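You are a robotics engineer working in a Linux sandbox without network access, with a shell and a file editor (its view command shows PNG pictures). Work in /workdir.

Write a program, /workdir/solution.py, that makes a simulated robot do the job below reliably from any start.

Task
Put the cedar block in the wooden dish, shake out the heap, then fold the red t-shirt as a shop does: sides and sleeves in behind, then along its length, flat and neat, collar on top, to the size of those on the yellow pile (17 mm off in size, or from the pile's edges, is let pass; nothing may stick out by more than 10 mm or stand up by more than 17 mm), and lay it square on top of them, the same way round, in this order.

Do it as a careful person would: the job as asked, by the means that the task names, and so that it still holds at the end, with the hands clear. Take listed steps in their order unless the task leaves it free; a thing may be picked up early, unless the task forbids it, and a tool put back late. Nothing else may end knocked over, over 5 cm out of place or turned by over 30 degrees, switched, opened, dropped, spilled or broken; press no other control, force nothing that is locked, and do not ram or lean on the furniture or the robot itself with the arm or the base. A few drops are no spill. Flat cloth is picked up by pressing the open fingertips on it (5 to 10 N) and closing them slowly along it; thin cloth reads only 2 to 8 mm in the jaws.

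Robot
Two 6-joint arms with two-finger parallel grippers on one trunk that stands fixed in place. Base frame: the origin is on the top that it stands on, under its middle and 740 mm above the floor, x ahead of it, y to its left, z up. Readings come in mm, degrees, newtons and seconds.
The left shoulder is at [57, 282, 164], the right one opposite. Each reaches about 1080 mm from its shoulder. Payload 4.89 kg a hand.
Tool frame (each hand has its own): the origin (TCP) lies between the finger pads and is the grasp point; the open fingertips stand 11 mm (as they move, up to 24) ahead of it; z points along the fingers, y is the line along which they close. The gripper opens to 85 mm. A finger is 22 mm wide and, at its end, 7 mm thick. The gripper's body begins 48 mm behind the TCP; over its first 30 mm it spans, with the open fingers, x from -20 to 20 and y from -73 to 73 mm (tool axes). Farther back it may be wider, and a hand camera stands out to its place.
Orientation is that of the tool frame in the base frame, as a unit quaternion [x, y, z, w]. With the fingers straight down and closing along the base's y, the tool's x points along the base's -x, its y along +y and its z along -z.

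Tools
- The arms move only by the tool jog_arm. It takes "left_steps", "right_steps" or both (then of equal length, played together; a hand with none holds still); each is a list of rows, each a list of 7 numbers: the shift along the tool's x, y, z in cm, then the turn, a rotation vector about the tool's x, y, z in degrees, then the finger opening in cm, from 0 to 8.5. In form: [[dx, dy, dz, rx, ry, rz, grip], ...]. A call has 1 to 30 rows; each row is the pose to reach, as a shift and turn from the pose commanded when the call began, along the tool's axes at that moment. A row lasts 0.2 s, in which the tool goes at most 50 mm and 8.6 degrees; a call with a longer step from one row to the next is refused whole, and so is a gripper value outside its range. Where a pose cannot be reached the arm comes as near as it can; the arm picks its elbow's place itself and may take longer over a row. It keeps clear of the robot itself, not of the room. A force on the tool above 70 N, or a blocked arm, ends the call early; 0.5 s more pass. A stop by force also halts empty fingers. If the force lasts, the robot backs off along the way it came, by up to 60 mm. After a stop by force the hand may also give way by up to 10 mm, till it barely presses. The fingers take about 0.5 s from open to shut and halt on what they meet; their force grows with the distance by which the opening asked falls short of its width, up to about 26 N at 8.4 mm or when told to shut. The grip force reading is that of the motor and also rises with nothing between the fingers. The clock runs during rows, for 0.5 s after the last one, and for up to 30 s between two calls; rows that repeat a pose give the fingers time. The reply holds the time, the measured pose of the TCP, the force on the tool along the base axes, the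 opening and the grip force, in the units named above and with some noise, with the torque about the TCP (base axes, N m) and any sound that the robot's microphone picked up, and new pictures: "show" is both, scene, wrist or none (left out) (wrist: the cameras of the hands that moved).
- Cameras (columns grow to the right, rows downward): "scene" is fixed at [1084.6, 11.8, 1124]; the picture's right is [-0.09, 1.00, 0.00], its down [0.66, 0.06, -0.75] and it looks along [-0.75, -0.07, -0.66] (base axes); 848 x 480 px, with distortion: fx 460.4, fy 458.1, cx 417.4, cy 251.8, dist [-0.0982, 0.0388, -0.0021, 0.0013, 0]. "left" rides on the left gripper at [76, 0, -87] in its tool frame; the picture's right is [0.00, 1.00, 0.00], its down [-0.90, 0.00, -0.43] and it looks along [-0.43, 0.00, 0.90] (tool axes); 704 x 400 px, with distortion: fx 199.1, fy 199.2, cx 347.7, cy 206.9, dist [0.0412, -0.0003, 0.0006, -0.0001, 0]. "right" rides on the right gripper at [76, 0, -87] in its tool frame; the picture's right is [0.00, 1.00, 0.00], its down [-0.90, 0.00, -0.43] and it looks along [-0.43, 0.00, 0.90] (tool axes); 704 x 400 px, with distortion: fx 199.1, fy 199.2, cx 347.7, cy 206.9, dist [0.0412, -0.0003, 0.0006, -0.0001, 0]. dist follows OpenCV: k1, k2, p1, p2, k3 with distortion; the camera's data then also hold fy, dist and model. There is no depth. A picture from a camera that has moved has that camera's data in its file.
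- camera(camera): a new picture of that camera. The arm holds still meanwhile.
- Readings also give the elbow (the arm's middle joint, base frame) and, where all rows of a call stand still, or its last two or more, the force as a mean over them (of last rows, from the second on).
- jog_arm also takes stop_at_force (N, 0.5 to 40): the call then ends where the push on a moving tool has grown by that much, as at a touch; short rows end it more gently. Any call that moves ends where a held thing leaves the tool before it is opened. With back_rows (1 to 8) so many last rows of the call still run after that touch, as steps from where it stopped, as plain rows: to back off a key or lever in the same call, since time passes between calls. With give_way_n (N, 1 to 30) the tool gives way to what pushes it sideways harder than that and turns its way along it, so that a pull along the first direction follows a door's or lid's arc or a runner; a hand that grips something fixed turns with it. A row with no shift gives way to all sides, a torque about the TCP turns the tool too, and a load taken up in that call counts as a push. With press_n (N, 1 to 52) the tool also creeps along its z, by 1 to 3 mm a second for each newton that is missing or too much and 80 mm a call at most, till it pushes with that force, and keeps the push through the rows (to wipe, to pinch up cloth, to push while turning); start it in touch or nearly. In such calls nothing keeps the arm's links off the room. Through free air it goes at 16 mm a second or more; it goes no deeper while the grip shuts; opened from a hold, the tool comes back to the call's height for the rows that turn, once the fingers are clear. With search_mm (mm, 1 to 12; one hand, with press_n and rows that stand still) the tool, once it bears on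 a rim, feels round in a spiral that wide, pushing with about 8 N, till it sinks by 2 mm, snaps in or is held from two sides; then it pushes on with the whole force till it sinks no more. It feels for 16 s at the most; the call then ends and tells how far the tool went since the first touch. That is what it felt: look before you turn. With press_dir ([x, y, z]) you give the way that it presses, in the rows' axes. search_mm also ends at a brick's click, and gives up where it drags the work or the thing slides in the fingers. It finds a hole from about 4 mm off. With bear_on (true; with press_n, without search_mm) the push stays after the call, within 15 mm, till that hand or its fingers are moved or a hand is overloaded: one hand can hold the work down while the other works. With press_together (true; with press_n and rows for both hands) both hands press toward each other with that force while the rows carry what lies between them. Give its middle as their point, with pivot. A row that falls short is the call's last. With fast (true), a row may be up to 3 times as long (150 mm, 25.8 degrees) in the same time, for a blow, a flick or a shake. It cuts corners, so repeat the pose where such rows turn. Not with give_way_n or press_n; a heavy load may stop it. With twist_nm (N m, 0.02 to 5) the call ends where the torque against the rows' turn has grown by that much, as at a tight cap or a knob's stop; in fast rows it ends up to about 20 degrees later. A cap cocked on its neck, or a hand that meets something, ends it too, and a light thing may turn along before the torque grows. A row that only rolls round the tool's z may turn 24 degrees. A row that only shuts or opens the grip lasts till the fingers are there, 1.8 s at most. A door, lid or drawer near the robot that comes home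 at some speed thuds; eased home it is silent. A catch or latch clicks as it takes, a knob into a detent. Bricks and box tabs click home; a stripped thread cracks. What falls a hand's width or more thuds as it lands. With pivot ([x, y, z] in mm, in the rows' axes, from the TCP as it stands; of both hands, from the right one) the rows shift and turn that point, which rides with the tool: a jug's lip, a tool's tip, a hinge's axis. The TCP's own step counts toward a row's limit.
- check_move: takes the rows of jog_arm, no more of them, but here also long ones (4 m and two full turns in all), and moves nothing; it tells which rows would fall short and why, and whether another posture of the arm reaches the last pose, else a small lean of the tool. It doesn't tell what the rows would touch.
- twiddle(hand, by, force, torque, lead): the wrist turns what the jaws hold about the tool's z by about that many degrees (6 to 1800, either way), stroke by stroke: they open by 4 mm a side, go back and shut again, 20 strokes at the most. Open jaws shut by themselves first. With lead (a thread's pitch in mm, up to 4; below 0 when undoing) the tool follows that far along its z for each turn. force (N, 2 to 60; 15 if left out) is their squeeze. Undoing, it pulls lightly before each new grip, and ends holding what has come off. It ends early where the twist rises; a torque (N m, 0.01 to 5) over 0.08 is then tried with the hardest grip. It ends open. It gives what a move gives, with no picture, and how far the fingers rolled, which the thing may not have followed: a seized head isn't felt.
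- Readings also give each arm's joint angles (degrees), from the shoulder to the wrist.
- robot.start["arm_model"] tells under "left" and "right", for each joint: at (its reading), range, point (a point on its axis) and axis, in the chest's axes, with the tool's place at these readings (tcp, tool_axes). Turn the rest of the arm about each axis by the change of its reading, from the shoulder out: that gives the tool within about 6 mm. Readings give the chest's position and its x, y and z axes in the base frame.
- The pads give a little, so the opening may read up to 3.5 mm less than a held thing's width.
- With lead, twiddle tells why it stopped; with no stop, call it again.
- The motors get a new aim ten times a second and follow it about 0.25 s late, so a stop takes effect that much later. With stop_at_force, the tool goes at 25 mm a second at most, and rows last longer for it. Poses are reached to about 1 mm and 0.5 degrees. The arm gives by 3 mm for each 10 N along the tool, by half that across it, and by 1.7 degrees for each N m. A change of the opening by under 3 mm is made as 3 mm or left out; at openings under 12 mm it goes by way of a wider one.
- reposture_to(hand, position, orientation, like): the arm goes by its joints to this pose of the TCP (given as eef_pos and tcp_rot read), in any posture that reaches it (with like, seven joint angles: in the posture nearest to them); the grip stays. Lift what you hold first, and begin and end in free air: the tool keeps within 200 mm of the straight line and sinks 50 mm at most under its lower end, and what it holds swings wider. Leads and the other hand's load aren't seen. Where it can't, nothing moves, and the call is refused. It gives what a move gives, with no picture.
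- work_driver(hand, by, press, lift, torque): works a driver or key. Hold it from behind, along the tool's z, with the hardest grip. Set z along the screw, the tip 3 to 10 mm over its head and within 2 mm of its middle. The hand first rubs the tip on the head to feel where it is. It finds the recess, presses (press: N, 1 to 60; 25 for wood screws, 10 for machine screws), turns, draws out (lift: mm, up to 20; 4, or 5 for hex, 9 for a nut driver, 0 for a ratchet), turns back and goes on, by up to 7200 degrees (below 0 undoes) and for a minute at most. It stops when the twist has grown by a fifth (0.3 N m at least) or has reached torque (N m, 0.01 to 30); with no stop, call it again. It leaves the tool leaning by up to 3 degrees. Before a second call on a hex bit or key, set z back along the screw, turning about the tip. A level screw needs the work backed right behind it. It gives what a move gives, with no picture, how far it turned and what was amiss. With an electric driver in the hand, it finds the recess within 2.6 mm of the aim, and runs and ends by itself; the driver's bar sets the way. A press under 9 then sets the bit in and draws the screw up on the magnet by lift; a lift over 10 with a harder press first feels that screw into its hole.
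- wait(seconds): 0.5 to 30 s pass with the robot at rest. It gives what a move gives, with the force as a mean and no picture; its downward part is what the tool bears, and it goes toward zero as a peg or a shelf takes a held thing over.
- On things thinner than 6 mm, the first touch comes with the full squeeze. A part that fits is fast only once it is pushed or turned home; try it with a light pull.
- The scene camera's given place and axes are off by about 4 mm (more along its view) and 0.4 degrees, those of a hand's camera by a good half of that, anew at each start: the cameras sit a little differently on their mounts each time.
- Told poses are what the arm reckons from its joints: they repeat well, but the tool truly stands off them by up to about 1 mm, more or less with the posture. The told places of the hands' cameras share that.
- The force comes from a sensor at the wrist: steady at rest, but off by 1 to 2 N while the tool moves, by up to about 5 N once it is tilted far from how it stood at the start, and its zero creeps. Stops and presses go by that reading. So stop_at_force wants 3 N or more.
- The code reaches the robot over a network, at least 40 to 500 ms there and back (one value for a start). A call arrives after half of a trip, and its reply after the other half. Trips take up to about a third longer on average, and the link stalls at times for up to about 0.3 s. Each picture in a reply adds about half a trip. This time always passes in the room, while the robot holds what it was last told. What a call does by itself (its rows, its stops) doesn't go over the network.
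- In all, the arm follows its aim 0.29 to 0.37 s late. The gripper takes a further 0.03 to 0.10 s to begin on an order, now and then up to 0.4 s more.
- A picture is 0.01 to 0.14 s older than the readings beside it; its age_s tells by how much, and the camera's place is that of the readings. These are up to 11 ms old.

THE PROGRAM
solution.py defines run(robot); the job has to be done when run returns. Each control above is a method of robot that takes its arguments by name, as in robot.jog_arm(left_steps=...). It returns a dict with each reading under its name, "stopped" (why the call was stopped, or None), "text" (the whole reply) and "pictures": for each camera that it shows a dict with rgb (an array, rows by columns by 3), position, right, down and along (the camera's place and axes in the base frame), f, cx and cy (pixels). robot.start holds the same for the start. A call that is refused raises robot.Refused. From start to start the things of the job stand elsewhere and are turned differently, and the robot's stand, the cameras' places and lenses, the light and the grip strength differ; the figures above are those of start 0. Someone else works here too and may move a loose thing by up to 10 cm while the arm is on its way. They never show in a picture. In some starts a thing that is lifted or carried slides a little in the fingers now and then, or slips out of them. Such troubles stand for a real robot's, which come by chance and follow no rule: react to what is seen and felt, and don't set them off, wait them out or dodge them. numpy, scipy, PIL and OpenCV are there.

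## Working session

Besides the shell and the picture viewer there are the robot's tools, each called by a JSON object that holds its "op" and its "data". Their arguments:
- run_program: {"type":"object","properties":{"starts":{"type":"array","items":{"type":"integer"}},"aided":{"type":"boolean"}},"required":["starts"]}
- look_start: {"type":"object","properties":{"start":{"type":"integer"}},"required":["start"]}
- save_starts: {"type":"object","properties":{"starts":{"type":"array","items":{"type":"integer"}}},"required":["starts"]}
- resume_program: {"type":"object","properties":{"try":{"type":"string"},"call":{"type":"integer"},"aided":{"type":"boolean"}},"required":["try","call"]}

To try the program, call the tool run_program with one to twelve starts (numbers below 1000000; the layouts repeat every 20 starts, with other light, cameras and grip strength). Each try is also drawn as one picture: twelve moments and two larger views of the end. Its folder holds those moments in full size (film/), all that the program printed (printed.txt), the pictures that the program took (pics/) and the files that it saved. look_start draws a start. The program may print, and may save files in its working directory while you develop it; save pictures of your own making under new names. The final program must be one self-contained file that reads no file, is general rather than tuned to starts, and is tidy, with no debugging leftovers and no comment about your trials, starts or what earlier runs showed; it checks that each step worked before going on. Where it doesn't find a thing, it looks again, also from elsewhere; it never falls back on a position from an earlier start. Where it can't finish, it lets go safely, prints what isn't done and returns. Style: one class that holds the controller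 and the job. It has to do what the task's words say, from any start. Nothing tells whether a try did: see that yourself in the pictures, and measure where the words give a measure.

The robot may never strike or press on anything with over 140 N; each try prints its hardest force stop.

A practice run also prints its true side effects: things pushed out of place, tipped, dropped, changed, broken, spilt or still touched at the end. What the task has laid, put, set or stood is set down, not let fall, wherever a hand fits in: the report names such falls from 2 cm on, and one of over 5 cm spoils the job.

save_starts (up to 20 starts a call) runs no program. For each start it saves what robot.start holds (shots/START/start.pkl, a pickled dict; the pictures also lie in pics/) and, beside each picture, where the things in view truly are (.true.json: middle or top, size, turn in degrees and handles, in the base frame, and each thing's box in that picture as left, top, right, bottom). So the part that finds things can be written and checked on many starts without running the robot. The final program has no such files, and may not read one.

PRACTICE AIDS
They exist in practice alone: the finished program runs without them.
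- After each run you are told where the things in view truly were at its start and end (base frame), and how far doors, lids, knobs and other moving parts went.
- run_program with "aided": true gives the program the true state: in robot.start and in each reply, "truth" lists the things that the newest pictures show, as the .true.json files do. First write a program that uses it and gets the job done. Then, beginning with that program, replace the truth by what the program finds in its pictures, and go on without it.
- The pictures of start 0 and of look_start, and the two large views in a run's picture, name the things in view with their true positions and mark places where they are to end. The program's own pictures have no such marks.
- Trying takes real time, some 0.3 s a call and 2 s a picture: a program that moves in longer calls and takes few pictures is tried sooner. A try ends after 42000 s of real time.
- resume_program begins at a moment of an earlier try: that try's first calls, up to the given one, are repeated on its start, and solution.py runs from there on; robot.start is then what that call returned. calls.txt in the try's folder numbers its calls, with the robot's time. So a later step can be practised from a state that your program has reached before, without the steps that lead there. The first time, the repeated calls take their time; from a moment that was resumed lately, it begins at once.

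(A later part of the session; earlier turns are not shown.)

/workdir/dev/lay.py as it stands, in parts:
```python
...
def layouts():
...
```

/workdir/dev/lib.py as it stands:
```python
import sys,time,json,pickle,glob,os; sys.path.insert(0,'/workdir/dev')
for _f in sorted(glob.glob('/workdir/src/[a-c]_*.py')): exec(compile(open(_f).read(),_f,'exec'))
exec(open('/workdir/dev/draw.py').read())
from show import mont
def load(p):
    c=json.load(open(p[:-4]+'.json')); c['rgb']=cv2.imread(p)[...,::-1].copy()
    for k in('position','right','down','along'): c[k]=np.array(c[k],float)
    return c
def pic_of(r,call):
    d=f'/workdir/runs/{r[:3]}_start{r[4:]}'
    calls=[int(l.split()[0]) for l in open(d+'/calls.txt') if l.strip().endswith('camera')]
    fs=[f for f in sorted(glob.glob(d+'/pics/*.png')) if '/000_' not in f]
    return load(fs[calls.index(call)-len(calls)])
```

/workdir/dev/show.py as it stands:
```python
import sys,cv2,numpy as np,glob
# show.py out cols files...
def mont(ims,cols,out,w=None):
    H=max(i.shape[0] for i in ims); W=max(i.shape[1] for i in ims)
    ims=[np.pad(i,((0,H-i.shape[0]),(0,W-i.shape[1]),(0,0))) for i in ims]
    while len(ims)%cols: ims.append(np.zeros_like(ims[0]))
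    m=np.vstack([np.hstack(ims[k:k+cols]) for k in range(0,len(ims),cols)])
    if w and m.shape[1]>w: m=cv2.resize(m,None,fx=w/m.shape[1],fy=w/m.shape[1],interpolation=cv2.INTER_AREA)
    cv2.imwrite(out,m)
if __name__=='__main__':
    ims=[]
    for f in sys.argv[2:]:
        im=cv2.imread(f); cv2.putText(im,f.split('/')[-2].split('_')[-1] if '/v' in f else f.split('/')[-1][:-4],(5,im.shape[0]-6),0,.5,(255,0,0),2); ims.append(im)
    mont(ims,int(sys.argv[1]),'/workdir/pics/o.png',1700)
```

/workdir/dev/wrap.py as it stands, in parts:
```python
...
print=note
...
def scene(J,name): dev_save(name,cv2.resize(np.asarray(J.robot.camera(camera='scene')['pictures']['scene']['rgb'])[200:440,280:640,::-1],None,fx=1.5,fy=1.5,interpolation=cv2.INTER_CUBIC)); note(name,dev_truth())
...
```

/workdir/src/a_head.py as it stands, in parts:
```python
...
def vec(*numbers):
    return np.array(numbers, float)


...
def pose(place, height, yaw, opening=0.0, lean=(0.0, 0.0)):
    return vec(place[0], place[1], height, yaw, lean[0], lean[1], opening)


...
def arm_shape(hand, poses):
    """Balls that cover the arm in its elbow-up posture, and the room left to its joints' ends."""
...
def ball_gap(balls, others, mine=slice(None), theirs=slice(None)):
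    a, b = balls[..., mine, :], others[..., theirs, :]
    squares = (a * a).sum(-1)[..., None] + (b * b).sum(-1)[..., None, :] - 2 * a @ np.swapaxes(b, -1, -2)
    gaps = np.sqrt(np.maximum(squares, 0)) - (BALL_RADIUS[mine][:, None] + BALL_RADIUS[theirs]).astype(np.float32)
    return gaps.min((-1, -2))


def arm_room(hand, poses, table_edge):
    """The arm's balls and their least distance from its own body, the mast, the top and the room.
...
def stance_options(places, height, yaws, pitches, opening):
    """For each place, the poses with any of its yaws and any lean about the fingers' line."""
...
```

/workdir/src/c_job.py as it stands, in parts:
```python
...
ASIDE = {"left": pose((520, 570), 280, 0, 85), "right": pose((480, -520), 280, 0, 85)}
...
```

```bash
cd /workdir && cat runs/042_start154/log.txt | cut -c1-260 | head -40; cat runs/042_start154/calls.txt | head -30; cat dev/dry.py; cat dev/wrap.py
```

```text
  5     4     6 find_dish {'middle': [363, -506], 'angle': 29.7, 'size': [164, 114]}
  5     4     6 find_pile {'middle': [323, 272], 'angle': 171.7, 'size': [225, 186]}
  5     4     6 edge 522.0
  5     4     6 == take_block
  7     8    10 find_block {'middle': [329, 271], 'angle': 95.2, 'size': [64, 34], 'floor': np.int64(42)}
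  9    12    14 find_block {'middle': [305, 297], 'angle': 94.8, 'size': [65, 35], 'floor': np.int64(42)}
 11    14    17 find_block {'middle': [277, 326], 'angle': 94.1, 'size': [65, 35], 'floor': np.int64(42)}
 11    14    18    tight 10 13 [520, 570, 280, 0, 0, -8] [277, 326, 116, -86, 8, 16] -2.1 [[143], [22]]
 11    14    18    tight 11 13 [520, 570, 280, 0, 0, -4] [277, 326, 112, -86, 3, 20] -12.2 [[146], [8]]
 11    14    18    tight 12 13 [520, 570, 280, 0, 0, 0] [277, 326, 107, -86, -2, 24] -21.0 [[150], [-8]]
 11    14    18   room -21.0 {'left': [[520, 570, 280, 0, 3, -3, 85], [520, 570, 280, 0, 0, 0, 85]], 'right': [[305, 297, 112, -85, 4, -24, 60], [277, 326, 107, -86, -2, 24, 60]]}
 11    14    18 setback: the arms have no room for a move
 14    21    25 find_dish {'middle': [364, -508], 'angle': 30.1, 'size': [162, 112]}
 15    21    25 find_block None
 17    23    28 find_pile {'middle': [318, 272], 'angle': 172.9, 'size': [221, 189]}
 17    23    28 == take_block
 19    27    32 find_block {'middle': [282, 321], 'angle': 90.0, 'size': [64, 34], 'floor': np.int64(42)}
 19    27    33    tight 15 18 [520, 570, 280, 0, 6, -8] [282, 321, 116, -90, 6, 18] 3.5 [[160], [20]]
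 19    27    33    tight 16 18 [520, 570, 280, 0, 3, -4] [282, 321, 112, -90, 3, 21] -6.6 [[155], [9]]
 19    27    33    tight 17 18 [520, 570, 280, 0, 0, 0] [282, 321, 107, -90, 0, 24] -16.1 [[150], [-2]]
 19    27    33   room -16.1 {'left': [[520, 570, 280, 0, 0, 0, 85], [520, 570, 280, 0, 0, 0, 85]], 'right': [[359, 299, 250, -7, 8, 0, 60], [282, 321, 107, -90, 0, 24, 60]]}
 19    27    33 setback: the arms have no room for a move
 21    33    38 find_dish {'middle': [364, -508], 'angle': 30.0, 'size': [161, 112]}
 22    33    39 find_block None
 24    35    42 find_pile {'middle': [318, 273], 'angle': 173.0, 'size': [221, 187]}
 24    35    42 == take_block
 26    39    46 find_block {'middle': [283, 322], 'angle': 93.8, 'size': [64, 37], 'floor': np.int64(42)}
 26    39    47    tight 15 18 [520, 570, 280, 0, 6, -8] [283, 322, 116, -86, 6, 18] 4.5 [[160], [19]]
 26    39    47    tight 16 18 [520, 570, 280, 0, 3, -4] [283, 322, 112, -86, 2, 21] -6.6 [[155], [8]]
 26    39    47    tight 17 18 [520, 570, 280, 0, 0, 0] [283, 322, 107, -86, -2, 24] -17.1 [[150], [-4]]
 26    39    47   room -17.1 {'left': [[520, 570, 280, 0, 0, 0, 85], [520, 570, 280, 0, 0, 0, 85]], 'right': [[415, 299, 250, -7, 8, 0, 60], [283, 322, 107, -86, -2, 24, 60]]}
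 26    39    47 setback: the arms have no room for a move
 28    45    53 find_dish {'middle': [364, -508], 'angle': 29.9, 'size': [162, 112]}
 29    45    53 find_block None
 31    48    56 find_pile {'middle': [318, 272], 'angle': 172.9, 'size': [222, 188]}
 31    48    56 == take_block
 33    52    61 find_block {'middle': [286, 322], 'angle': 94.1, 'size': [64, 40], 'floor': np.int64(42)}
 33    52    62    tight 17 20 [520, 570, 280, 0, 2, -8] [286, 322, 116, -86, 6, 18] 3.5 [[147], [20]]
 33    52    62    tight 18 20 [520, 570, 280, 0, 1, -4] [286, 322, 112, -86, 2, 21] -6.3 [[149], [9]]
 33    52    62    tight 19 20 [520, 570, 280, 0, 0, 0] [286, 322, 107, -86, -2, 24] -15.2 [[150], [-3]]
1 2.2 s jog_arm
2 2.3 s camera
3 2.5 s camera
4 4.3 s jog_arm
5 4.4 s camera
6 7.9 s jog_arm
7 8.0 s camera
8 11.5 s jog_arm
9 11.6 s camera
10 13.8 s jog_arm
11 13.9 s camera
12 16.4 s jog_arm
13 20.9 s jog_arm
14 21.1 s camera
15 21.3 s camera
16 23.4 s jog_arm
17 23.5 s camera
18 27.2 s jog_arm
19 27.3 s camera
20 33.1 s jog_arm
21 33.2 s camera
22 33.4 s camera
23 35.4 s jog_arm
24 35.5 s camera
25 39.4 s jog_arm
26 39.5 s camera
27 45.3 s jog_arm
28 45.4 s camera
29 45.6 s camera
30 47.5 s jog_arm
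# kinematic dry run of solution.py with made-up cloth: dry.py layout seed
import sys,os,pickle,numpy as np,importlib.util,time
from scipy.spatial.transform import Rotation as Rot
sys.path.insert(0,'/workdir/dev'); from lay import layouts
EDGE={6:470,10:470,14:524,15:520,19:570}; L=layouts()
class R:
    class Refused(Exception): pass
    def __init__(s,k,m):
        s.st={a:b for a,b in pickle.load(open(f'/workdir/shots/{k}/start.pkl','rb')).items() if a not in('pictures',)}; s.st['text']=''; s.start=dict(s.st); s.m=m
    def camera(s,camera): return dict(s.st,pictures={camera:None})
    def wait(s,seconds): return dict(s.st)
    def jog_arm(s,left_steps=None,right_steps=None,fast=False,stop_at_force=None,**k):
        s.st['stopped']=None
        for h,rows in (('left',left_steps),('right',right_steps)):
            if not rows: continue
            assert len(rows)<=30
            a=np.array([[0]*7]+rows); m=3 if fast else 1
            assert np.linalg.norm(np.diff(a[:,:3],axis=0),axis=1).max()<=5*m and a[:,6].min()>=0 and a[:,6].max()<=8.5
            Q=Rot.from_rotvec(a[:,3:6],degrees=True); assert np.degrees((Q[:-1].inv()*Q[1:]).magnitude()).max()<=8.6*m
            i=-1
            if stop_at_force and left_steps and right_steps: i=min(len(rows),1); s.st['stopped']='touch'
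            R0=Rot.from_quat(s.st[h+'_tcp_rot']); s.st[h+'_eef_pos']=list(s.st[h+'_eef_pos']+R0.apply(a[i,:3]*10)); s.st[h+'_tcp_rot']=list((R0*Q[i]).as_quat())
            s.st[h+'_opening']=a[i,6]*10 or (3 if s.m.DEV.step!='take_block' else 35)
            y=s.m.DEV.job.at[h][3]; s.st[h+'_joint angles']=[0]*6+[y if h=='left' else -y]
        s.st['time_s']+=.2*len(left_steps or right_steps)+.5
        return dict(s.st)
def dry(k,seed):
    os.makedirs(f'/tmp/dry{k}',exist_ok=True); os.chdir(f'/tmp/dry{k}'); sp=importlib.util.spec_from_file_location('sol','/workdir/solution.py'); m=importlib.util.module_from_spec(sp); sp.loader.exec_module(m)
    m.DEV.quiet=True; m.DEV.step=''; T=L[k]; rng=np.random.default_rng(seed); C=m.ShirtFolder; vec=m.vec; NS=m.SimpleNamespace
    def box(c,a,size):
        b=NS(middle=vec(*c[:2]),angle=a,size=size); b.mask=(abs(m.in_box(b,m.GRID))<size/2).all(-1); return b
    p,d,b=T['folded child t-shirt_top'],T['wooden dish'],T['cedar block']; W=NS(block=box(b['centre'],b['yaw'],m.BLOCK_SIZE),up=False); W.block.floor=42
    C.on_table=lambda J,p,h:(np.zeros(m.GRID.shape[:2]+(3,)),True,True)
    m.relief=lambda *a:np.zeros(5)
    m.front_edge=lambda a,b:EDGE.get(k,624)
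    C.find_pile=lambda J,_:box(p['centre'],p['yaw']+90,m.PILE_SIZE); C.find_dish=lambda J,_:box(d.get('top',d.get('centre')),d['yaw']+90,m.DISH_SIZE); C.find_block=lambda J,_:W.block
    m.hook('put_block',after=lambda J,r:setattr(W.block,'floor',m.DISH_FLOOR))
    c=vec(*T['red t-shirt']['centre'][:2]); W.poly=c+np.array([(55,-74),(40,-20),(100,0),(10,110),(-100,10),(-20,-60)]); W.motif=None
    def cloth(J,_,height=3):
        mask=m.painted(W.poly); col=np.zeros(m.GRID.shape[:2]+(3,))
        if W.motif is not None: col[m.length(m.GRID-W.motif)<25,1]=1
        s=m.read_shirt(col,mask); s.middle=m.GRID[mask].mean(0); s.whole=True; m.DEV.cloth=s; m.DEV.level=height; m.note('cloth',m.dev_shirt(s)); return s
    C.find_cloth=cloth
    def pinched(J,r,st,*a,**kw):
        if m.DEV.step=='relay':
            s=m.DEV.cloth; W.turned=(s.fit[:2]-st['right'][:2])@m.leftward(st['left'][:2]-st['right'][:2])>0
    m.hook('pinch',after=pinched); W.seq=[]
    def laid(J,F,outline,held=None,later=(),parting=None):
        F.middle=F.middle+rng.normal(0,4,2); da=rng.normal(0,2); c=outline.mean(0); F=m.frame(m.from_box(F,c)-m.from_box(m.frame(0,F.angle+da),c),F.angle+da)
        W.poly=m.from_box(F,outline); up=W.motif is not None; W.motif=None
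        if m.DEV.step=='open_up':
            kind=rng.choice(list('Fht')); full=kind=='F'; a=rng.choice([90,270]) if full else rng.choice([0,180,45,135,90,270])
            fit=m.rigid(m.from_box(F,(170,0)),F.angle+a+rng.normal(0,12)); W.poly=m.placed(fit,m.SHIRT if full else np.vstack([m.SHIRT[:2],[(330,0)],m.SHIRT[-2:]]) if kind=='h' else np.vstack([[(-20,0),(120,90)],m.SHIRT[1:-1],[(120,-90)]])); W.motif=m.placed(fit,m.MOTIF) if rng.random()<.5 else None
            W.seq.append('o%s%d%s'%(kind,a,'d' if W.motif is None else 'U'))
        if m.DEV.step=='relay':
            if up!=W.turned: W.motif=m.from_box(F,m.MOTIF)
            W.seq.append('THS'[(held is m.BY_HEM)+2*(held is m.BY_FLANK)]+'nf'[int(W.turned)]+('d' if W.motif is None else 'U'))
    m.hook('lay',after=laid); m.W=W
    def rect(J,L,up):
        J.work=m.frame(J.work.middle+rng.normal(0,3,2),J.work.angle+rng.normal(0,1 if m.length(J.work.middle-J.pile.middle)<50 else 2.5))
        W.poly=m.from_box(J.work,np.array([(1,1),(1,-1),(-1,-1),(-1,1)])*vec(L,184)/2); W.motif=J.work.middle if up else None
    m.hook('second_side',after=lambda J,r,w:rect(J,440,0))
    for n in('collar_down','tow','stack'): m.hook(n,after=lambda J,r,*a:rect(J,226,1))
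    print(k,end=' '); m.run(R(k,m)); t=open('log.txt').read().split('\n')
    print('   ',W.seq,[l.split('== ')[1][:4] for l in t if '== ' in l],[l.split('lay at ')[1] for l in t if 'lay at' in l][-2:],[l.split()[4] for l in t if ' room ' in l and 'setback' not in l],[l[15:] for l in t if 'setback' in l or 'done' in l][:4])
if __name__=='__main__':
    for k in eval(sys.argv[1]): dry(k,int(sys.argv[2])*100+k)
import time, builtins, traceback, functools
_log=open('log.txt','w'); _t0=time.time(); DEV=SimpleNamespace(pic=None,n=0,truth={},calls=0,job=None,depth=0,quiet=False)
def note(*a): builtins.print('%3d %5.0f %5.0f'%(DEV.calls,DEV.job.reply['time_s'] if DEV.job else 0,time.time()-_t0),*a,file=_log,flush=True)
print=note
def _r(x,n=0):
    if isinstance(x,dict): return {k:_r(v,n) for k,v in x.items()}
    if isinstance(x,(list,tuple)): return [_r(v,n) for v in x]
    if isinstance(x,np.ndarray): return (np.round(x).astype(int) if n==0 else np.round(x,n)).tolist()
    if isinstance(x,(float,np.floating)): return round(float(x),1)
    if isinstance(x,SimpleNamespace): return _r({k:v for k,v in vars(x).items() if k in('middle','angle','size','floor')})
    return x
class Spy:
    def __init__(s,r): s.r=r; s.start=r.start; s.Refused=r.Refused
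    def __getattr__(s,n):
        def f(**k):
            r=getattr(s.r,n)(**k); DEV.calls+=1
            for l in r['text'].split('\n'):
                if not l.startswith(('time_s','left_','right_','chest','left joints','right joints','picture','stops so','taken','hardest')) and l.strip() and 'as much as was asked' not in l: note('  TEXT',l[:250])
            if r.get('truth'): DEV.truth.update({t['name']+('2' if t['name'].startswith('folded') and t['centre'][2]<20 else ''):t for t in(r['truth']['things'] if isinstance(r['truth'],dict) else r['truth'])})
            if n=='camera': DEV.pic=r['pictures'][k['camera']]
            return r
        return f
def dev_truth():
    t=DEV.truth.get('red t-shirt')
    return t and {k:_r(np.array(t[k])) if k!='lies_open' else t[k] for k in('lies_open','top_z','own_corners','neck') if k in t}
def dev_save(name,im):
    if not DEV.quiet: cv2.imwrite('v%03d_%s.jpg'%(DEV.calls,name),im)
def dev_state(J): return ' '.join('%s%s o=%.1f F%s'%(h[0],_r(J.at[h][:6]),J.opening(h),_r(np.array(J.reply[h+'_ft_force']))) for h in HANDS)
def hook(name,before=None,after=None):
    f=getattr(ShirtFolder,name)
    @functools.wraps(f)
    def g(J,*a,**k):
        if before: before(J,*a,**k)
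        r=f(J,*a,**k)
        if after: after(J,r,*a,**k)
        return r
    setattr(ShirtFolder,name,g)
def mkbox(c,a,size):
    b=SimpleNamespace(middle=vec(*c[:2]),angle=a,size=size); b.mask=within(b,GRID)>0; return b
def scene(J,name): dev_save(name,cv2.resize(np.asarray(J.robot.camera(camera='scene')['pictures']['scene']['rgb'])[200:440,280:640,::-1],None,fx=1.5,fy=1.5,interpolation=cv2.INTER_CUBIC)); note(name,dev_truth())
def _cloth(J,r,p,height=3):
    DEV.cloth=r; DEV.level=height
    if r is not None:
        DEV.cpic=p
        if height==3: note('cloth',dev_shirt(r),'whole' if r.whole else 'CUT',dev_truth())
def _draw(J,pts=(),name='look'):
    c=DEV.cloth
    if not DEV.quiet and DEV.level==3: dev_save(name,dev_draw(DEV.cpic,[border(c.mask),dev_out(c.fit)],pts,'%d %s %s\n%s'%(DEV.calls,name,DEV.truth.get('red t-shirt',{}).get('lies_open',''),dev_shirt(c)),box=(J.edge-640,J.edge+30,-520,280),s=2.4))
def _work(J,w):
    st=np.linspace(-w.size[0]/2+35,w.size[0]/2-35,8); sp=np.array([span(w,1,u) for u in st]); g=frame(J.pile.middle,J.pile.angle+180); near=length(w.middle-J.pile.middle)<60; q=in_box(g,w.outline)
    ex='' if not near else 'ONPILE %s off %s turn %.1f'%(_r((np.array([q.max(0),-q.min(0)])-PILE_SIZE/2).T.ravel()),_r(in_box(g,w.middle)),wrap(w.angle-g.angle))
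    note('work',w.stage,'UP' if DEV.cloth.face_up else 'dn',_r(w),'R',_r(sp[:,0]),'L',_r(sp[:,1]),ex,dev_truth())
    if not DEV.quiet:
        b=J.pile if near else w; R=from_box(b,np.array([(1,1),(1,-1),(-1,-1),(-1,1)])*(PILE_SIZE if near else w.size)/2); h=270 if w.size[0]>300 else 170; m=w.middle
        dev_save('work',dev_draw(DEV.cpic,[R[:1],R],(),'%d %s %s z%s\n%s'%(DEV.calls,w.stage,_r(w.size),DEV.truth.get('red t-shirt',{}).get('top_z',''),ex[7:]),height=DEV.level,box=(m[0]-h,m[0]+h,m[1]-h,m[1]+h),s=h/165))
DEV.level=0; DEV.step=''
hook('find_cloth',after=_cloth); hook('see_work',after=_work)
for _n in('find_pile','find_dish','find_block'): hook(_n,after=lambda J,r,p,n=_n:note(n,_r(r)))
hook('relay',before=lambda J,*s:setattr(DEV,'step','relay'))
hook('pinch',before=lambda J,*a,**k:DEV.step=='relay' and note('== relay'))
for _n in('draw_out','open_up','take_block','first_side','second_side','collar_down','stack','tow'): hook(_n,before=lambda J,*a,n=_n,**k:(setattr(DEV,'step',n),note('==',DEV.step)))
hook('pinch',before=lambda J,st,*a,**k:_draw(J,[st[h][:2] for h in HANDS if h in st],DEV.step),after=lambda J,r,*a,**k:note('pinched',dev_state(J)))
hook('hang',after=lambda J,r,*a,**k:note('hung',_r(J.hold()),dev_state(J)))
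hook('plan_lay',after=lambda J,r,*a,**k:note('lay at',_r(r[0])))
hook('release',before=lambda J,*a,**k:note('release',dev_state(J)))
hook('survey',after=lambda J,r:note('edge',J.edge))
hook('play',before=lambda J,p,room,**k:room<0 and note('  room',_r(room),{h:[_r(q[0]),_r(q[-1])] for h,q in p.items()}))
_relief=relief
def relief(*a):
    h=_relief(*a); note('relief',_r(np.percentile(h,[5,50,90,98,100])),dev_truth()); return h
hook('carry',before=lambda J,st,*a,**k:DEV.step=='stack' and note('route',_r(J.hold()),_r(np.array(st)[:,:4])))
def run(robot):
    J=DEV.job=ShirtFolder(Spy(robot))
    try: experiment(J); builtins.print('ok',round(J.reply['time_s']),round(time.time()-_t0))
    except Exception as e:
        note(traceback.format_exc()); builtins.print('FAIL',repr(e)[:150],round(J.reply['time_s']),round(time.time()-_t0))
def _tight(J,p,room,**k):
    if room<-3 and len(p)==2:
        r=pair_room(p,J.edge); i=r.argmin()
        for j in range(max(i-2,0),min(i+3,len(r))): note('   tight',j,len(r),_r(p['left'][j,:6]),_r(p['right'][j,:6]),_r(r[j]),[_r(arm_room(h,p[h][[j]],J.edge)[1]) for h in HANDS])
hook('play',before=_tight)
```

```bash
cd /workdir && cat dev/lay.py | head -30; python3 - <<'E'
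import json,glob
for s in range(20):
    t=json.load(open(glob.glob(f'shots/{s}/pics/*scene.true.json')[0]))
    t=t if isinstance(t,list) else t.get('things',t)
    print(s,[(x.get('name'),x.get('middle') or x.get('top'),x.get('turn')) for x in t] if isinstance(t,list) else {k:(v.get('middle') or v.get('top'), v.get('turn',v.get('yaw'))) for k,v in t.items()})
E
```

```text
import json,numpy as np
def layouts():
    out=[]
    for k in range(20):
        T={}
        for c in('scene','left','right'):
            t=json.load(open(f'/workdir/shots/{k}/pics/000_{c}.true.json')); t=t['things'] if isinstance(t,dict) else t
            for x in t:
                p=x.get('centre',x.get('middle',x.get('top')))
                n=x['name']+('_top' if 'folded' in x['name'] and p[2]>20 else '')
                T[n]=x
        out.append(T)
    return out
0 [('cedar block', None, None), ('wooden dish', [442.0, -495.0, 5.0], None), ('red t-shirt', None, None), ('folded child t-shirt', None, None), ('folded child t-shirt', None, None)]
1 [('cedar block', None, None), ('wooden dish', [473.0, -518.0, 5.0], None), ('red t-shirt', None, None), ('folded child t-shirt', None, None), ('folded child t-shirt', None, None)]
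2 [('cedar block', None, None), ('wooden dish', [490.0, -513.0, 5.0], None), ('red t-shirt', None, None), ('folded child t-shirt', None, None), ('folded child t-shirt', None, None)]
3 [('cedar block', None, None), ('wooden dish', [519.0, -486.0, 5.0], None), ('red t-shirt', None, None), ('folded child t-shirt', None, None), ('folded child t-shirt', None, None), ('wooden dish', None, None)]
4 [('cedar block', None, None), ('wooden dish', [491.0, -527.0, 5.0], None), ('red t-shirt', None, None), ('folded child t-shirt', None, None), ('folded child t-shirt', None, None)]
5 [('cedar block', None, None), ('wooden dish', [550.0, -510.0, 5.0], None), ('red t-shirt', None, None), ('folded child t-shirt', None, None), ('folded child t-shirt', None, None)]
6 [('cedar block', None, None), ('wooden dish', [325.0, -501.0, 5.0], None), ('red t-shirt', None, None), ('folded child t-shirt', None, None)]
7 [('cedar block', None, None), ('wooden dish', [492.0, -519.0, 5.0], None), ('red t-shirt', None, None), ('folded child t-shirt', None, None), ('folded child t-shirt', None, None), ('wooden dish', None, None)]
8 [('cedar block', None, None), ('wooden dish', [479.0, -528.0, 5.0], None), ('red t-shirt', None, None), ('folded child t-shirt', None, None), ('folded child t-shirt', None, None)]
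9 [('cedar block', None, None), ('wooden dish', [445.0, -482.0, 5.0], None), ('red t-shirt', None, None), ('folded child t-shirt', None, None), ('folded child t-shirt', None, None)]
10 [('cedar block', None, None), ('wooden dish', [280.0, -494.0, 5.0], None), ('red t-shirt', None, None), ('folded child t-shirt', None, None), ('folded child t-shirt', None, None)]
11 [('cedar block', None, None), ('wooden dish', [449.0, -543.0, 5.0], None), ('red t-shirt', None, None), ('folded child t-shirt', None, None), ('folded child t-shirt', None, None)]
12 [('cedar block', None, None), ('wooden dish', [424.0, -504.0, 5.0], None), ('red t-shirt', None, None), ('folded child t-shirt', None, None), ('folded child t-shirt', None, None)]
13 [('cedar block', None, None), ('wooden dish', [455.0, -487.0, 5.0], None), ('red t-shirt', None, None), ('folded child t-shirt', None, None), ('folded child t-shirt', None, None), ('wooden dish', None, None)]
14 [('cedar block', None, None), ('wooden dish', [363.0, -505.0, 5.0], None), ('red t-shirt', None, None), ('folded child t-shirt', None, None), ('folded child t-shirt', None, None)]
15 [('cedar block', None, None), ('wooden dish', [403.0, -534.0, 5.0], None), ('red t-shirt', None, None), ('folded child t-shirt', None, None), ('folded child t-shirt', None, None)]
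16 [('cedar block', None, None), ('wooden dish', [460.0, -565.0, 5.0], None), ('red t-shirt', None, None), ('folded child t-shirt', None, None), ('folded child t-shirt', None, None)]
17 [('cedar block', None, None), ('wooden dish', [440.0, -479.0, 5.0], None), ('red t-shirt', None, None), ('folded child t-shirt', None, None), ('folded child t-shirt', None, None)]
18 [('cedar block', None, None), ('wooden dish', [458.0, -494.0, 5.0], None), ('red t-shirt', None, None), ('folded child t-shirt', None, None), ('folded child t-shirt', None, None), ('wooden dish', None, None)]
19 [('cedar block', None, None), ('wooden dish', [433.0, -483.0, 5.0], None), ('red t-shirt', None, None), ('folded child t-shirt', None, None), ('folded child t-shirt', None, None), ('wooden dish', None, None)]
```

```bash
cd /workdir && cat > /tmp/t1.py <<'E'
exec(open('/workdir/dev/lib.py').read())
from lay import layouts
L=layouts(); EDGE={6:470,10:470,14:524,15:520,19:570}
for k,T in enumerate(L):
    p,b=T['folded child t-shirt_top'],T['cedar block']; print(k,p['centre'],p['yaw'],b['centre'],b['yaw'],T['wooden dish'].get('top'))
# map: best room for the right hand at grip & 60 above, by place, worst over block yaw
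for edge in (624,470):
  print('edge',edge)
  for x in range(160,580,40):
    row=[]
    for y in range(160,460,40):
        worst=[]
        for a in range(-90,90,15):
            opt=stance_options(vec(x,y)[None],47,(a+vec(0,180,-180))[None],vec(0,12,-12,24,-24,34,-34),60)[0]
            r=np.minimum(arm_room('right',opt,edge)[1],arm_room('right',opt+vec(0,0,60,0,0,0,0),edge)[1])
            worst.append(r.max())
        row.append('%4d/%-4d'%(min(worst),max(worst)))
    print(x,*row)
E
python3 /tmp/t1.py
```

```text
0 [471.0, 262.0, 31.0] 80.0 [489.0, 259.0, 51.0] 94.0 [442.0, -495.0, 5.0]
1 [417.0, 155.0, 31.0] 95.0 [435.0, 156.0, 51.0] 109.0 [473.0, -518.0, 5.0]
2 [453.0, 229.0, 31.0] 93.0 [471.0, 230.0, 51.0] 107.0 [490.0, -513.0, 5.0]
3 [464.0, 272.0, 31.0] 100.0 [481.0, 276.0, 51.0] 115.0 None
4 [421.0, 212.0, 31.0] 89.0 [439.0, 212.0, 51.0] 103.0 [491.0, -527.0, 5.0]
5 [475.0, 232.0, 31.0] 93.0 [493.0, 233.0, 51.0] 107.0 [550.0, -510.0, 5.0]
6 [296.0, 211.0, 31.0] 123.0 [311.0, 221.0, 51.0] 138.0 [325.0, -501.0, 5.0]
7 [474.0, 178.0, 31.0] 89.0 [492.0, 178.0, 51.0] 104.0 None
8 [450.0, 224.0, 31.0] 60.0 [466.0, 214.0, 51.0] 74.0 [479.0, -528.0, 5.0]
9 [441.0, 285.0, 31.0] 111.0 [458.0, 291.0, 51.0] 125.0 [445.0, -482.0, 5.0]
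10 [302.0, 320.0, 31.0] 111.0 [319.0, 327.0, 51.0] 126.0 [280.0, -494.0, 5.0]
11 [449.0, 255.0, 31.0] 93.0 [467.0, 256.0, 51.0] 107.0 [449.0, -543.0, 5.0]
12 [446.0, 238.0, 31.0] 96.0 [464.0, 239.0, 51.0] 110.0 [424.0, -504.0, 5.0]
13 [445.0, 151.0, 31.0] 73.0 [462.0, 146.0, 51.0] 87.0 None
14 [312.0, 278.0, 31.0] 81.0 [330.0, 275.0, 51.0] 95.0 [363.0, -505.0, 5.0]
15 [331.0, 200.0, 31.0] 98.0 [348.0, 203.0, 51.0] 112.0 [403.0, -534.0, 5.0]
16 [418.0, 292.0, 31.0] 89.0 [436.0, 291.0, 51.0] 103.0 [460.0, -565.0, 5.0]
17 [410.0, 300.0, 31.0] 73.0 [427.0, 295.0, 51.0] 88.0 [440.0, -479.0, 5.0]
18 [434.0, 303.0, 31.0] 118.0 [450.0, 311.0, 51.0] 132.0 None
19 [396.0, 114.0, 31.0] 97.0 [414.0, 117.0, 51.0] 111.0 None
edge 624
160   96/124    88/114    71/99     49/84     30/69     14/54     -6/39    -32/24  
200  106/131    89/118    69/104    55/91     35/77     15/63     -4/49    -24/35  
240  106/136    90/123    74/111    56/98     38/85     20/72      1/59    -17/46  
280  108/141    92/130    76/118    59/107    43/95     28/83     11/71     -6/58  
320  109/148    97/138    82/127    68/116    53/105    36/94     21/82     -7/70  
360  116/149   103/145    89/137    76/127    62/116    47/106    27/95    -19/80  
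400  121/149   109/145    96/142    84/136    71/128    58/118    18/104   -28/85  
440  128/148   116/145   105/140    93/136    82/132    39/127    -6/110   -54/97  
480  136/146   125/143   115/140   103/135    58/129    10/126   -39/114   -89/97  
520  139/145   135/142   119/138    80/134    33/129   -17/123   -69/113  -123/87  
560  136/142   129/139    98/136    62/132    11/126   -42/116   -98/104  -154/64  
edge 470
160   96/124    88/114    71/99     49/84     30/69     14/54     -6/39    -32/24  
200  106/132    89/118    69/104    55/91     35/77     15/63     -4/49    -24/35  
240  106/136    90/123    74/111    56/98     38/85     20/72      1/59    -17/46  
280  108/141    92/130    76/118    59/107    43/95     28/83     11/71     -6/58  
320  109/148    97/138    82/127    68/116    53/105    36/94     21/82     -7/70  
360  116/149   103/145    89/137    76/127    62/116    47/106    27/95    -19/80  
400  121/149   109/145    96/142    84/136    71/128    58/118    18/104   -28/85  
440  128/148   116/145   105/140    93/136    82/132    39/127    -6/110   -54/97  
480  136/146   125/143   115/140   103/135    58/129    10/126   -39/114   -89/97  
520  139/145   135/142   119/138    80/134    33/129   -17/123   -69/113  -123/87  
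560  136/142   129/139    98/136    62/132    11/126   -42/116   -98/104  -154/64  
```

```bash
cd /workdir && cat > /tmp/t1.py <<'E'
exec(open('/workdir/dev/lib.py').read())
edge=522
for asd in (ASIDE['left'],pose((480,700),280,0,85),pose((560,700),280,0,85),pose((450,760),300,20,85)):
  print(asd, arm_room('left',asd[None],edge)[1],arm_room('left',asd[None],624)[1])
  O=arm_shape('left',asd[None])[0]
  opt=stance_options(vec(280,324)[None],47,(-86+vec(0,180,-180))[None],vec(0,12,-12,24,-24,34,-34),60)[0]
  for dz in (11,60):
    b,r=arm_room('right',opt+vec(0,0,dz,0,0,0,0),edge)
    print(dz,r.round()[:14],(ball_gap(b,O)-10).round()[:14],sep='\n')
E
python3 /tmp/t1.py; python3 dev/show.py 1 start0/pics/000_scene.png
```

```text
[520. 570. 280.   0.   0.   0.  85.] [150.34611511] [57.78147125]
11
[ 43.  61.  21.  75.  -5.  82. -39.  43.  21.  61.  -5.  75. -39.  82.]
[-18. -19. -15. -18. -10. -15.  -5. -18. -15. -19. -10. -18.  -5. -15.]
60
[ 48.  69.  24.  83.  -6.  91. -56.  48.  24.  69.  -6.  83. -56.  91.]
[-27. -28. -24. -28. -19. -27. -15. -27. -24. -28. -19. -28. -15. -27.]
[480. 700. 280.   0.   0.   0.  85.] [159.99967957] [67.96755981]
11
[ 43.  61.  21.  75.  -5.  82. -39.  43.  21.  61.  -5.  75. -39.  82.]
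[-46. -44. -46. -39. -45. -33. -38. -46. -46. -44. -45. -39. -38. -33.]
60
[ 48.  69.  24.  83.  -6.  91. -56.  48.  24.  69.  -6.  83. -56.  91.]
[-58. -56. -58. -51. -56. -46. -53. -58. -58. -56. -56. -51. -53. -46.]
[560. 700. 280.   0.   0.   0.  85.] [158.88627625] [106.64573669]
11
[ 43.  61.  21.  75.  -5.  82. -39.  43.  21.  61.  -5.  75. -39.  82.]
[-36. -36. -37. -32. -53. -28. -43. -36. -37. -36. -53. -32. -43. -28.]
60
[ 48.  69.  24.  83.  -6.  91. -56.  48.  24.  69.  -6.  83. -56.  91.]
[-46. -46. -46. -44. -68. -41. -58. -46. -46. -46. -68. -44. -58. -41.]
[450. 760. 300.  20.   0.   0.  85.] [159.97880554] [70.18333435]
11
[ 43.  61.  21.  75.  -5.  82. -39.  43.  21.  61.  -5.  75. -39.  82.]
[-53. -48. -56. -41. -57. -33. -51. -53. -56. -48. -57. -41. -51. -33.]
60
[ 48.  69.  24.  83.  -6.  91. -56.  48.  24.  69.  -6.  83. -56.  91.]
[-67. -61. -70. -54. -70. -47. -69. -67. -70. -61. -70. -54. -69. -47.]
```

View /workdir/shots/14/pics/000_scene.png

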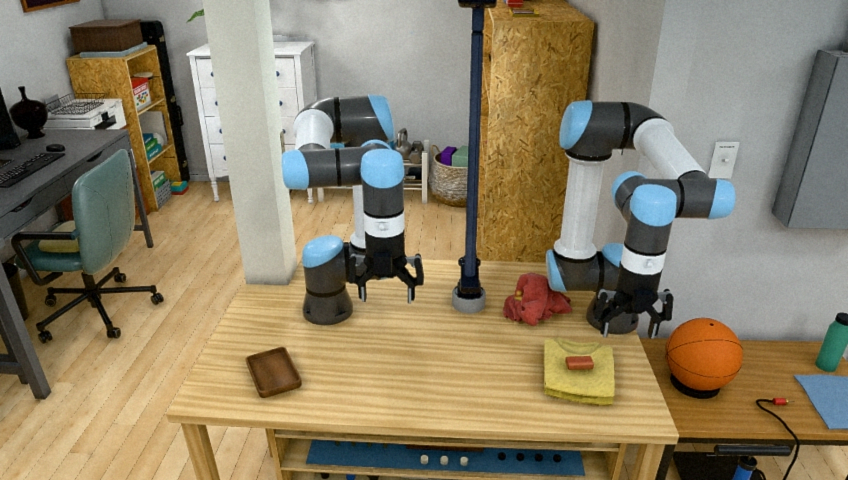

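```bash
cd /workdir && cat > /tmp/t1.py <<'E'
exec(open('/workdir/dev/lib.py').read())
edge=470
cands=np.array([pose((x,y),z,0,85) for x in range(280,700,40) for y in range(380,860,40) for z in (280,400,500)])
bl,rl=arm_room('left',cands,edge); rl2=arm_room('left',cands,624)[1]
for x in range(200,400,40):
    row=[]
    for y in range(240,440,40):
        res=[]
        for a in range(-90,90,30):
            opt=stance_options(vec(x,y)[None],47,(a+vec(0,180,-180))[None],vec(0,12,-12,24,-24,34,-34),60)[0]
            g=999
            for dz in (0,60):
                b,r=arm_room('right',opt+vec(0,0,dz,0,0,0,0),edge)
                g=np.minimum(g,np.minimum(r[:,None],np.minimum(ball_gap(b[:,None],bl[None])-10,rl[None])))
            res.append(g.max(0))
        w=np.min(res,0); i=w.argmax()
        row.append('%4d%s%4d'%(w[i],cands[i,:3].astype(int),rl2[i]))
    print(x,*row)
E
python3 /tmp/t1.py
```

```text
200   -9[280 820 280]  84  -42[600 380 280]  99  -35[560 380 280]  64  -32[640 380 280] 136  -21[520 380 280]  34
240    8[640 380 280] 136   -7[640 380 280] 136   -2[520 380 280]  34    4[560 380 280]  64    1[360 380 400]  41
280   42[600 380 280]  99   30[600 380 280]  99   31[560 380 280]  64   27[560 380 280]  64   11[360 380 500]  40
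320   73[600 380 280]  99   66[600 380 280]  99   53[480 380 500]  30   36[320 380 500]  48   21[280 380 500]  54
360   90[400 380 500]  23   77[320 380 500]  48   62[280 380 500]  54   47[280 380 500]  54   27[280 380 500]  54
```

```bash
cd /workdir && cat > /tmp/t1.py <<'E'
exec(open('/workdir/dev/lib.py').read())
edge=470
cands=np.array([pose((x,y),z,0,85) for x in range(400,760,40) for y in range(180,620,40) for z in (280,400,500)])
bl,rl=arm_room('left',cands,edge); rl2=arm_room('left',cands,520)[1]
W={}
for name,turns,pit in (('short',vec(0,180,-180),vec(0,12,-12,24,-24,34,-34)),('both',vec(0,180,-180,90,-90),vec(0,12,-12,24,-24,34,-34))):
  print(name)
  for x in range(200,400,20):
    row=[]
    for y in range(240,440,40):
        res=[]
        for a in range(-90,90,30):
            opt=stance_options(vec(x,y)[None],47,(a+turns)[None],pit,60)[0]
            g=999
            for dz in (0,60):
                b,r=arm_room('right',opt+vec(0,0,dz,0,0,0,0),edge)
                g=np.minimum(g,np.minimum(r[:,None],np.minimum(ball_gap(b[:,None],bl[None])-10,rl[None])))
            res.append(g.max(0))
        w=np.min(res,0); i=w.argmax(); W[name,x,y]=w
        row.append('%4d%s%4d'%(w[i],cands[i,:3].astype(int),rl2[i]))
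    print(x,*row)
print('left hand')
for x in range(200,400,20):
    row=[]
    for y in range(240,440,40):
        worst=[]
        for a in range(-90,90,15):
            opt=stance_options(vec(x,y)[None],47,(a+vec(0,180,-180))[None],vec(0,12,-12,24,-24,34,-34),60)[0]
            r=np.minimum(arm_room('left',opt,edge)[1],arm_room('left',opt+vec(0,0,60,0,0,0,0),edge)[1])
            worst.append(r.max())
        row.append('%4d/%-4d'%(min(worst),max(worst)))
    print(x,*row)
E
python3 /tmp/t1.py; grep -h -A3 '== take_block' runs/0{36,38,39,40,41,42}_*/log.txt | grep find_block | cut -c15-80 | head -80
```

```text
short
200   32[400 180 500] 106   16[400 180 500] 106   11[400 180 500] 106   -3[400 180 400]  75  -10[400 180 400]  75
220   47[400 180 500] 106   36[400 180 500] 106   25[400 180 500] 106   15[400 180 500] 106   -1[400 180 500] 106
240   61[400 180 500] 106   52[400 180 500] 106   38[400 180 500] 106   20[400 180 500] 106    1[400 180 500] 106
260   72[400 180 500] 106   58[400 220 500]  85   40[400 180 500] 106   23[400 180 500] 106    6[400 180 500] 106
280   76[440 220 500] 119   59[400 260 500]  69   43[400 300 500]  61   28[400 180 500] 106   11[400 180 500] 106
300   77[440 220 500] 119   64[480 300 500] 128   48[400 300 500]  61   34[400 180 500] 106   16[400 180 500] 106
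320   82[520 300 500] 159   68[480 340 500] 121   53[400 340 500]  61   36[400 180 500] 106   21[400 180 500] 106
340   87[480 340 500] 121   71[440 340 500]  89   59[400 380 500]  70   41[400 180 500] 106   27[400 180 500] 106
360   90[400 380 500]  70   77[400 380 500]  70   62[400 380 500]  70   47[400 180 500] 106   27[400 180 500] 106
380   94[400 380 500]  70   82[400 380 500]  70   65[400 380 500]  70   52[400 180 500] 106   22[400 180 500] 106
both
200   54[400 180 500] 106   45[400 180 500] 106   37[400 180 500] 106   28[400 180 500] 106   21[400 180 500] 106
220   70[440 180 500] 139   60[440 180 500] 139   54[440 180 500] 139   47[400 180 500] 106   21[400 180 500] 106
240   83[520 180 500] 132   74[520 180 500] 132   66[520 180 500] 132   53[400 180 500] 106   34[400 180 500] 106
260   95[560 180 500] 104   83[560 180 500] 104   71[520 220 500] 145   61[400 180 500] 106   47[400 180 500] 106
280  102[440 180 500] 139   91[440 180 500] 139   79[400 220 500]  85   65[400 180 500] 106   52[400 180 500] 106
300  109[400 220 500]  85   96[440 220 500] 119   83[400 260 500]  69   70[400 220 500]  85   57[400 180 500] 106
320  111[400 260 500]  69  101[400 260 500]  69   88[400 260 500]  69   75[400 260 500]  69   62[400 180 500] 106
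340  117[440 340 500]  89  105[400 260 500]  69   93[400 300 500]  61   81[400 300 500]  61   68[400 180 500] 106
360  116[440 340 500]  89  110[400 260 500]  69   98[400 300 500]  61   86[400 300 500]  61   55[400 180 500] 106
380  118[440 260 500] 103  112[400 260 500]  69  104[400 300 500]  61   85[400 300 500]  61   51[400 180 500] 106
left hand
200   -6/93    -27/75    -34/59    -44/38    -40/28  
220    5/110   -12/92    -13/72    -24/58    -35/48  
240   19/124    10/101    -3/89     -8/73    -22/68  
260   35/139    20/118    16/100     2/92     -5/83  
280   52/149    39/129    32/113    15/104    15/95  
300   66/159    55/146    42/131    30/118    26/115 
320   76/159    76/158    51/144    49/137    37/130 
340   89/159    84/159    66/159    68/152    51/148 
360  103/159    93/159    78/159    79/159    69/159 
380  117/159   103/159    91/159    91/159    81/159 
1 find_block {'middle': [486, 257], 'angle': 94.1, 'size': [65, 34
5 find_block {'middle': [487, 262], 'angle': 90.0, 'size': [66, 36
3 find_block {'middle': [430, 154], 'angle': 108.4, 'size': [66, 3
7 find_block {'middle': [432, 157], 'angle': 110.6, 'size': [69, 3
0 find_block {'middle': [479, 273], 'angle': 115.2, 'size': [63, 3
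4 find_block {'middle': [477, 277], 'angle': 114.8, 'size': [66, 3
1 find_block {'middle': [490, 228], 'angle': 106.7, 'size': [65, 3
5 find_block {'middle': [488, 233], 'angle': 106.7, 'size': [69, 3
3 find_block {'middle': [312, 218], 'angle': 137.5, 'size': [65, 3
9 find_block {'middle': [312, 223], 'angle': 137.3, 'size': [69, 3
2 find_block {'middle': [489, 175], 'angle': 103.0, 'size': [65, 3
5 find_block {'middle': [488, 179], 'angle': 102.8, 'size': [69, 3
9 find_block {'middle': [453, 286], 'angle': 126.0, 'size': [64, 3
2 find_block {'middle': [452, 291], 'angle': 125.5, 'size': [68, 3
2 find_block {'middle': [319, 324], 'angle': 125.5, 'size': [63, 3
6 find_block {'middle': [316, 327], 'angle': 126.0, 'size': [66, 3
0 find_block {'middle': [461, 144], 'angle': 90.0, 'size': [62, 32
4 find_block {'middle': [460, 149], 'angle': 85.9, 'size': [65, 33
8 find_block {'middle': [377, 179], 'angle': 85.2, 'size': [64, 37
2 find_block {'middle': [376, 178], 'angle': 86.4, 'size': [66, 34
0 find_block {'middle': [329, 271], 'angle': 95.2, 'size': [64, 34
4 find_block {'middle': [305, 297], 'angle': 94.8, 'size': [65, 35
7 find_block {'middle': [277, 326], 'angle': 94.1, 'size': [65, 35
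2 find_block {'middle': [282, 321], 'angle': 90.0, 'size': [64, 34
6 find_block {'middle': [283, 322], 'angle': 93.8, 'size': [64, 37
1 find_block {'middle': [286, 322], 'angle': 94.1, 'size': [64, 40
6 find_block None
1 find_block None
4 find_block None
9 find_block {'middle': [284, 314], 'angle': 94.8, 'size': [78, 37
0 find_block {'middle': [350, 200], 'angle': 111.8, 'size': [65, 3
4 find_block {'middle': [347, 201], 'angle': 111.8, 'size': [68, 3
1 find_block {'middle': [415, 115], 'angle': 111.0, 'size': [64, 3
6 find_block {'middle': [412, 118], 'angle': 110.0, 'size': [66, 3
```

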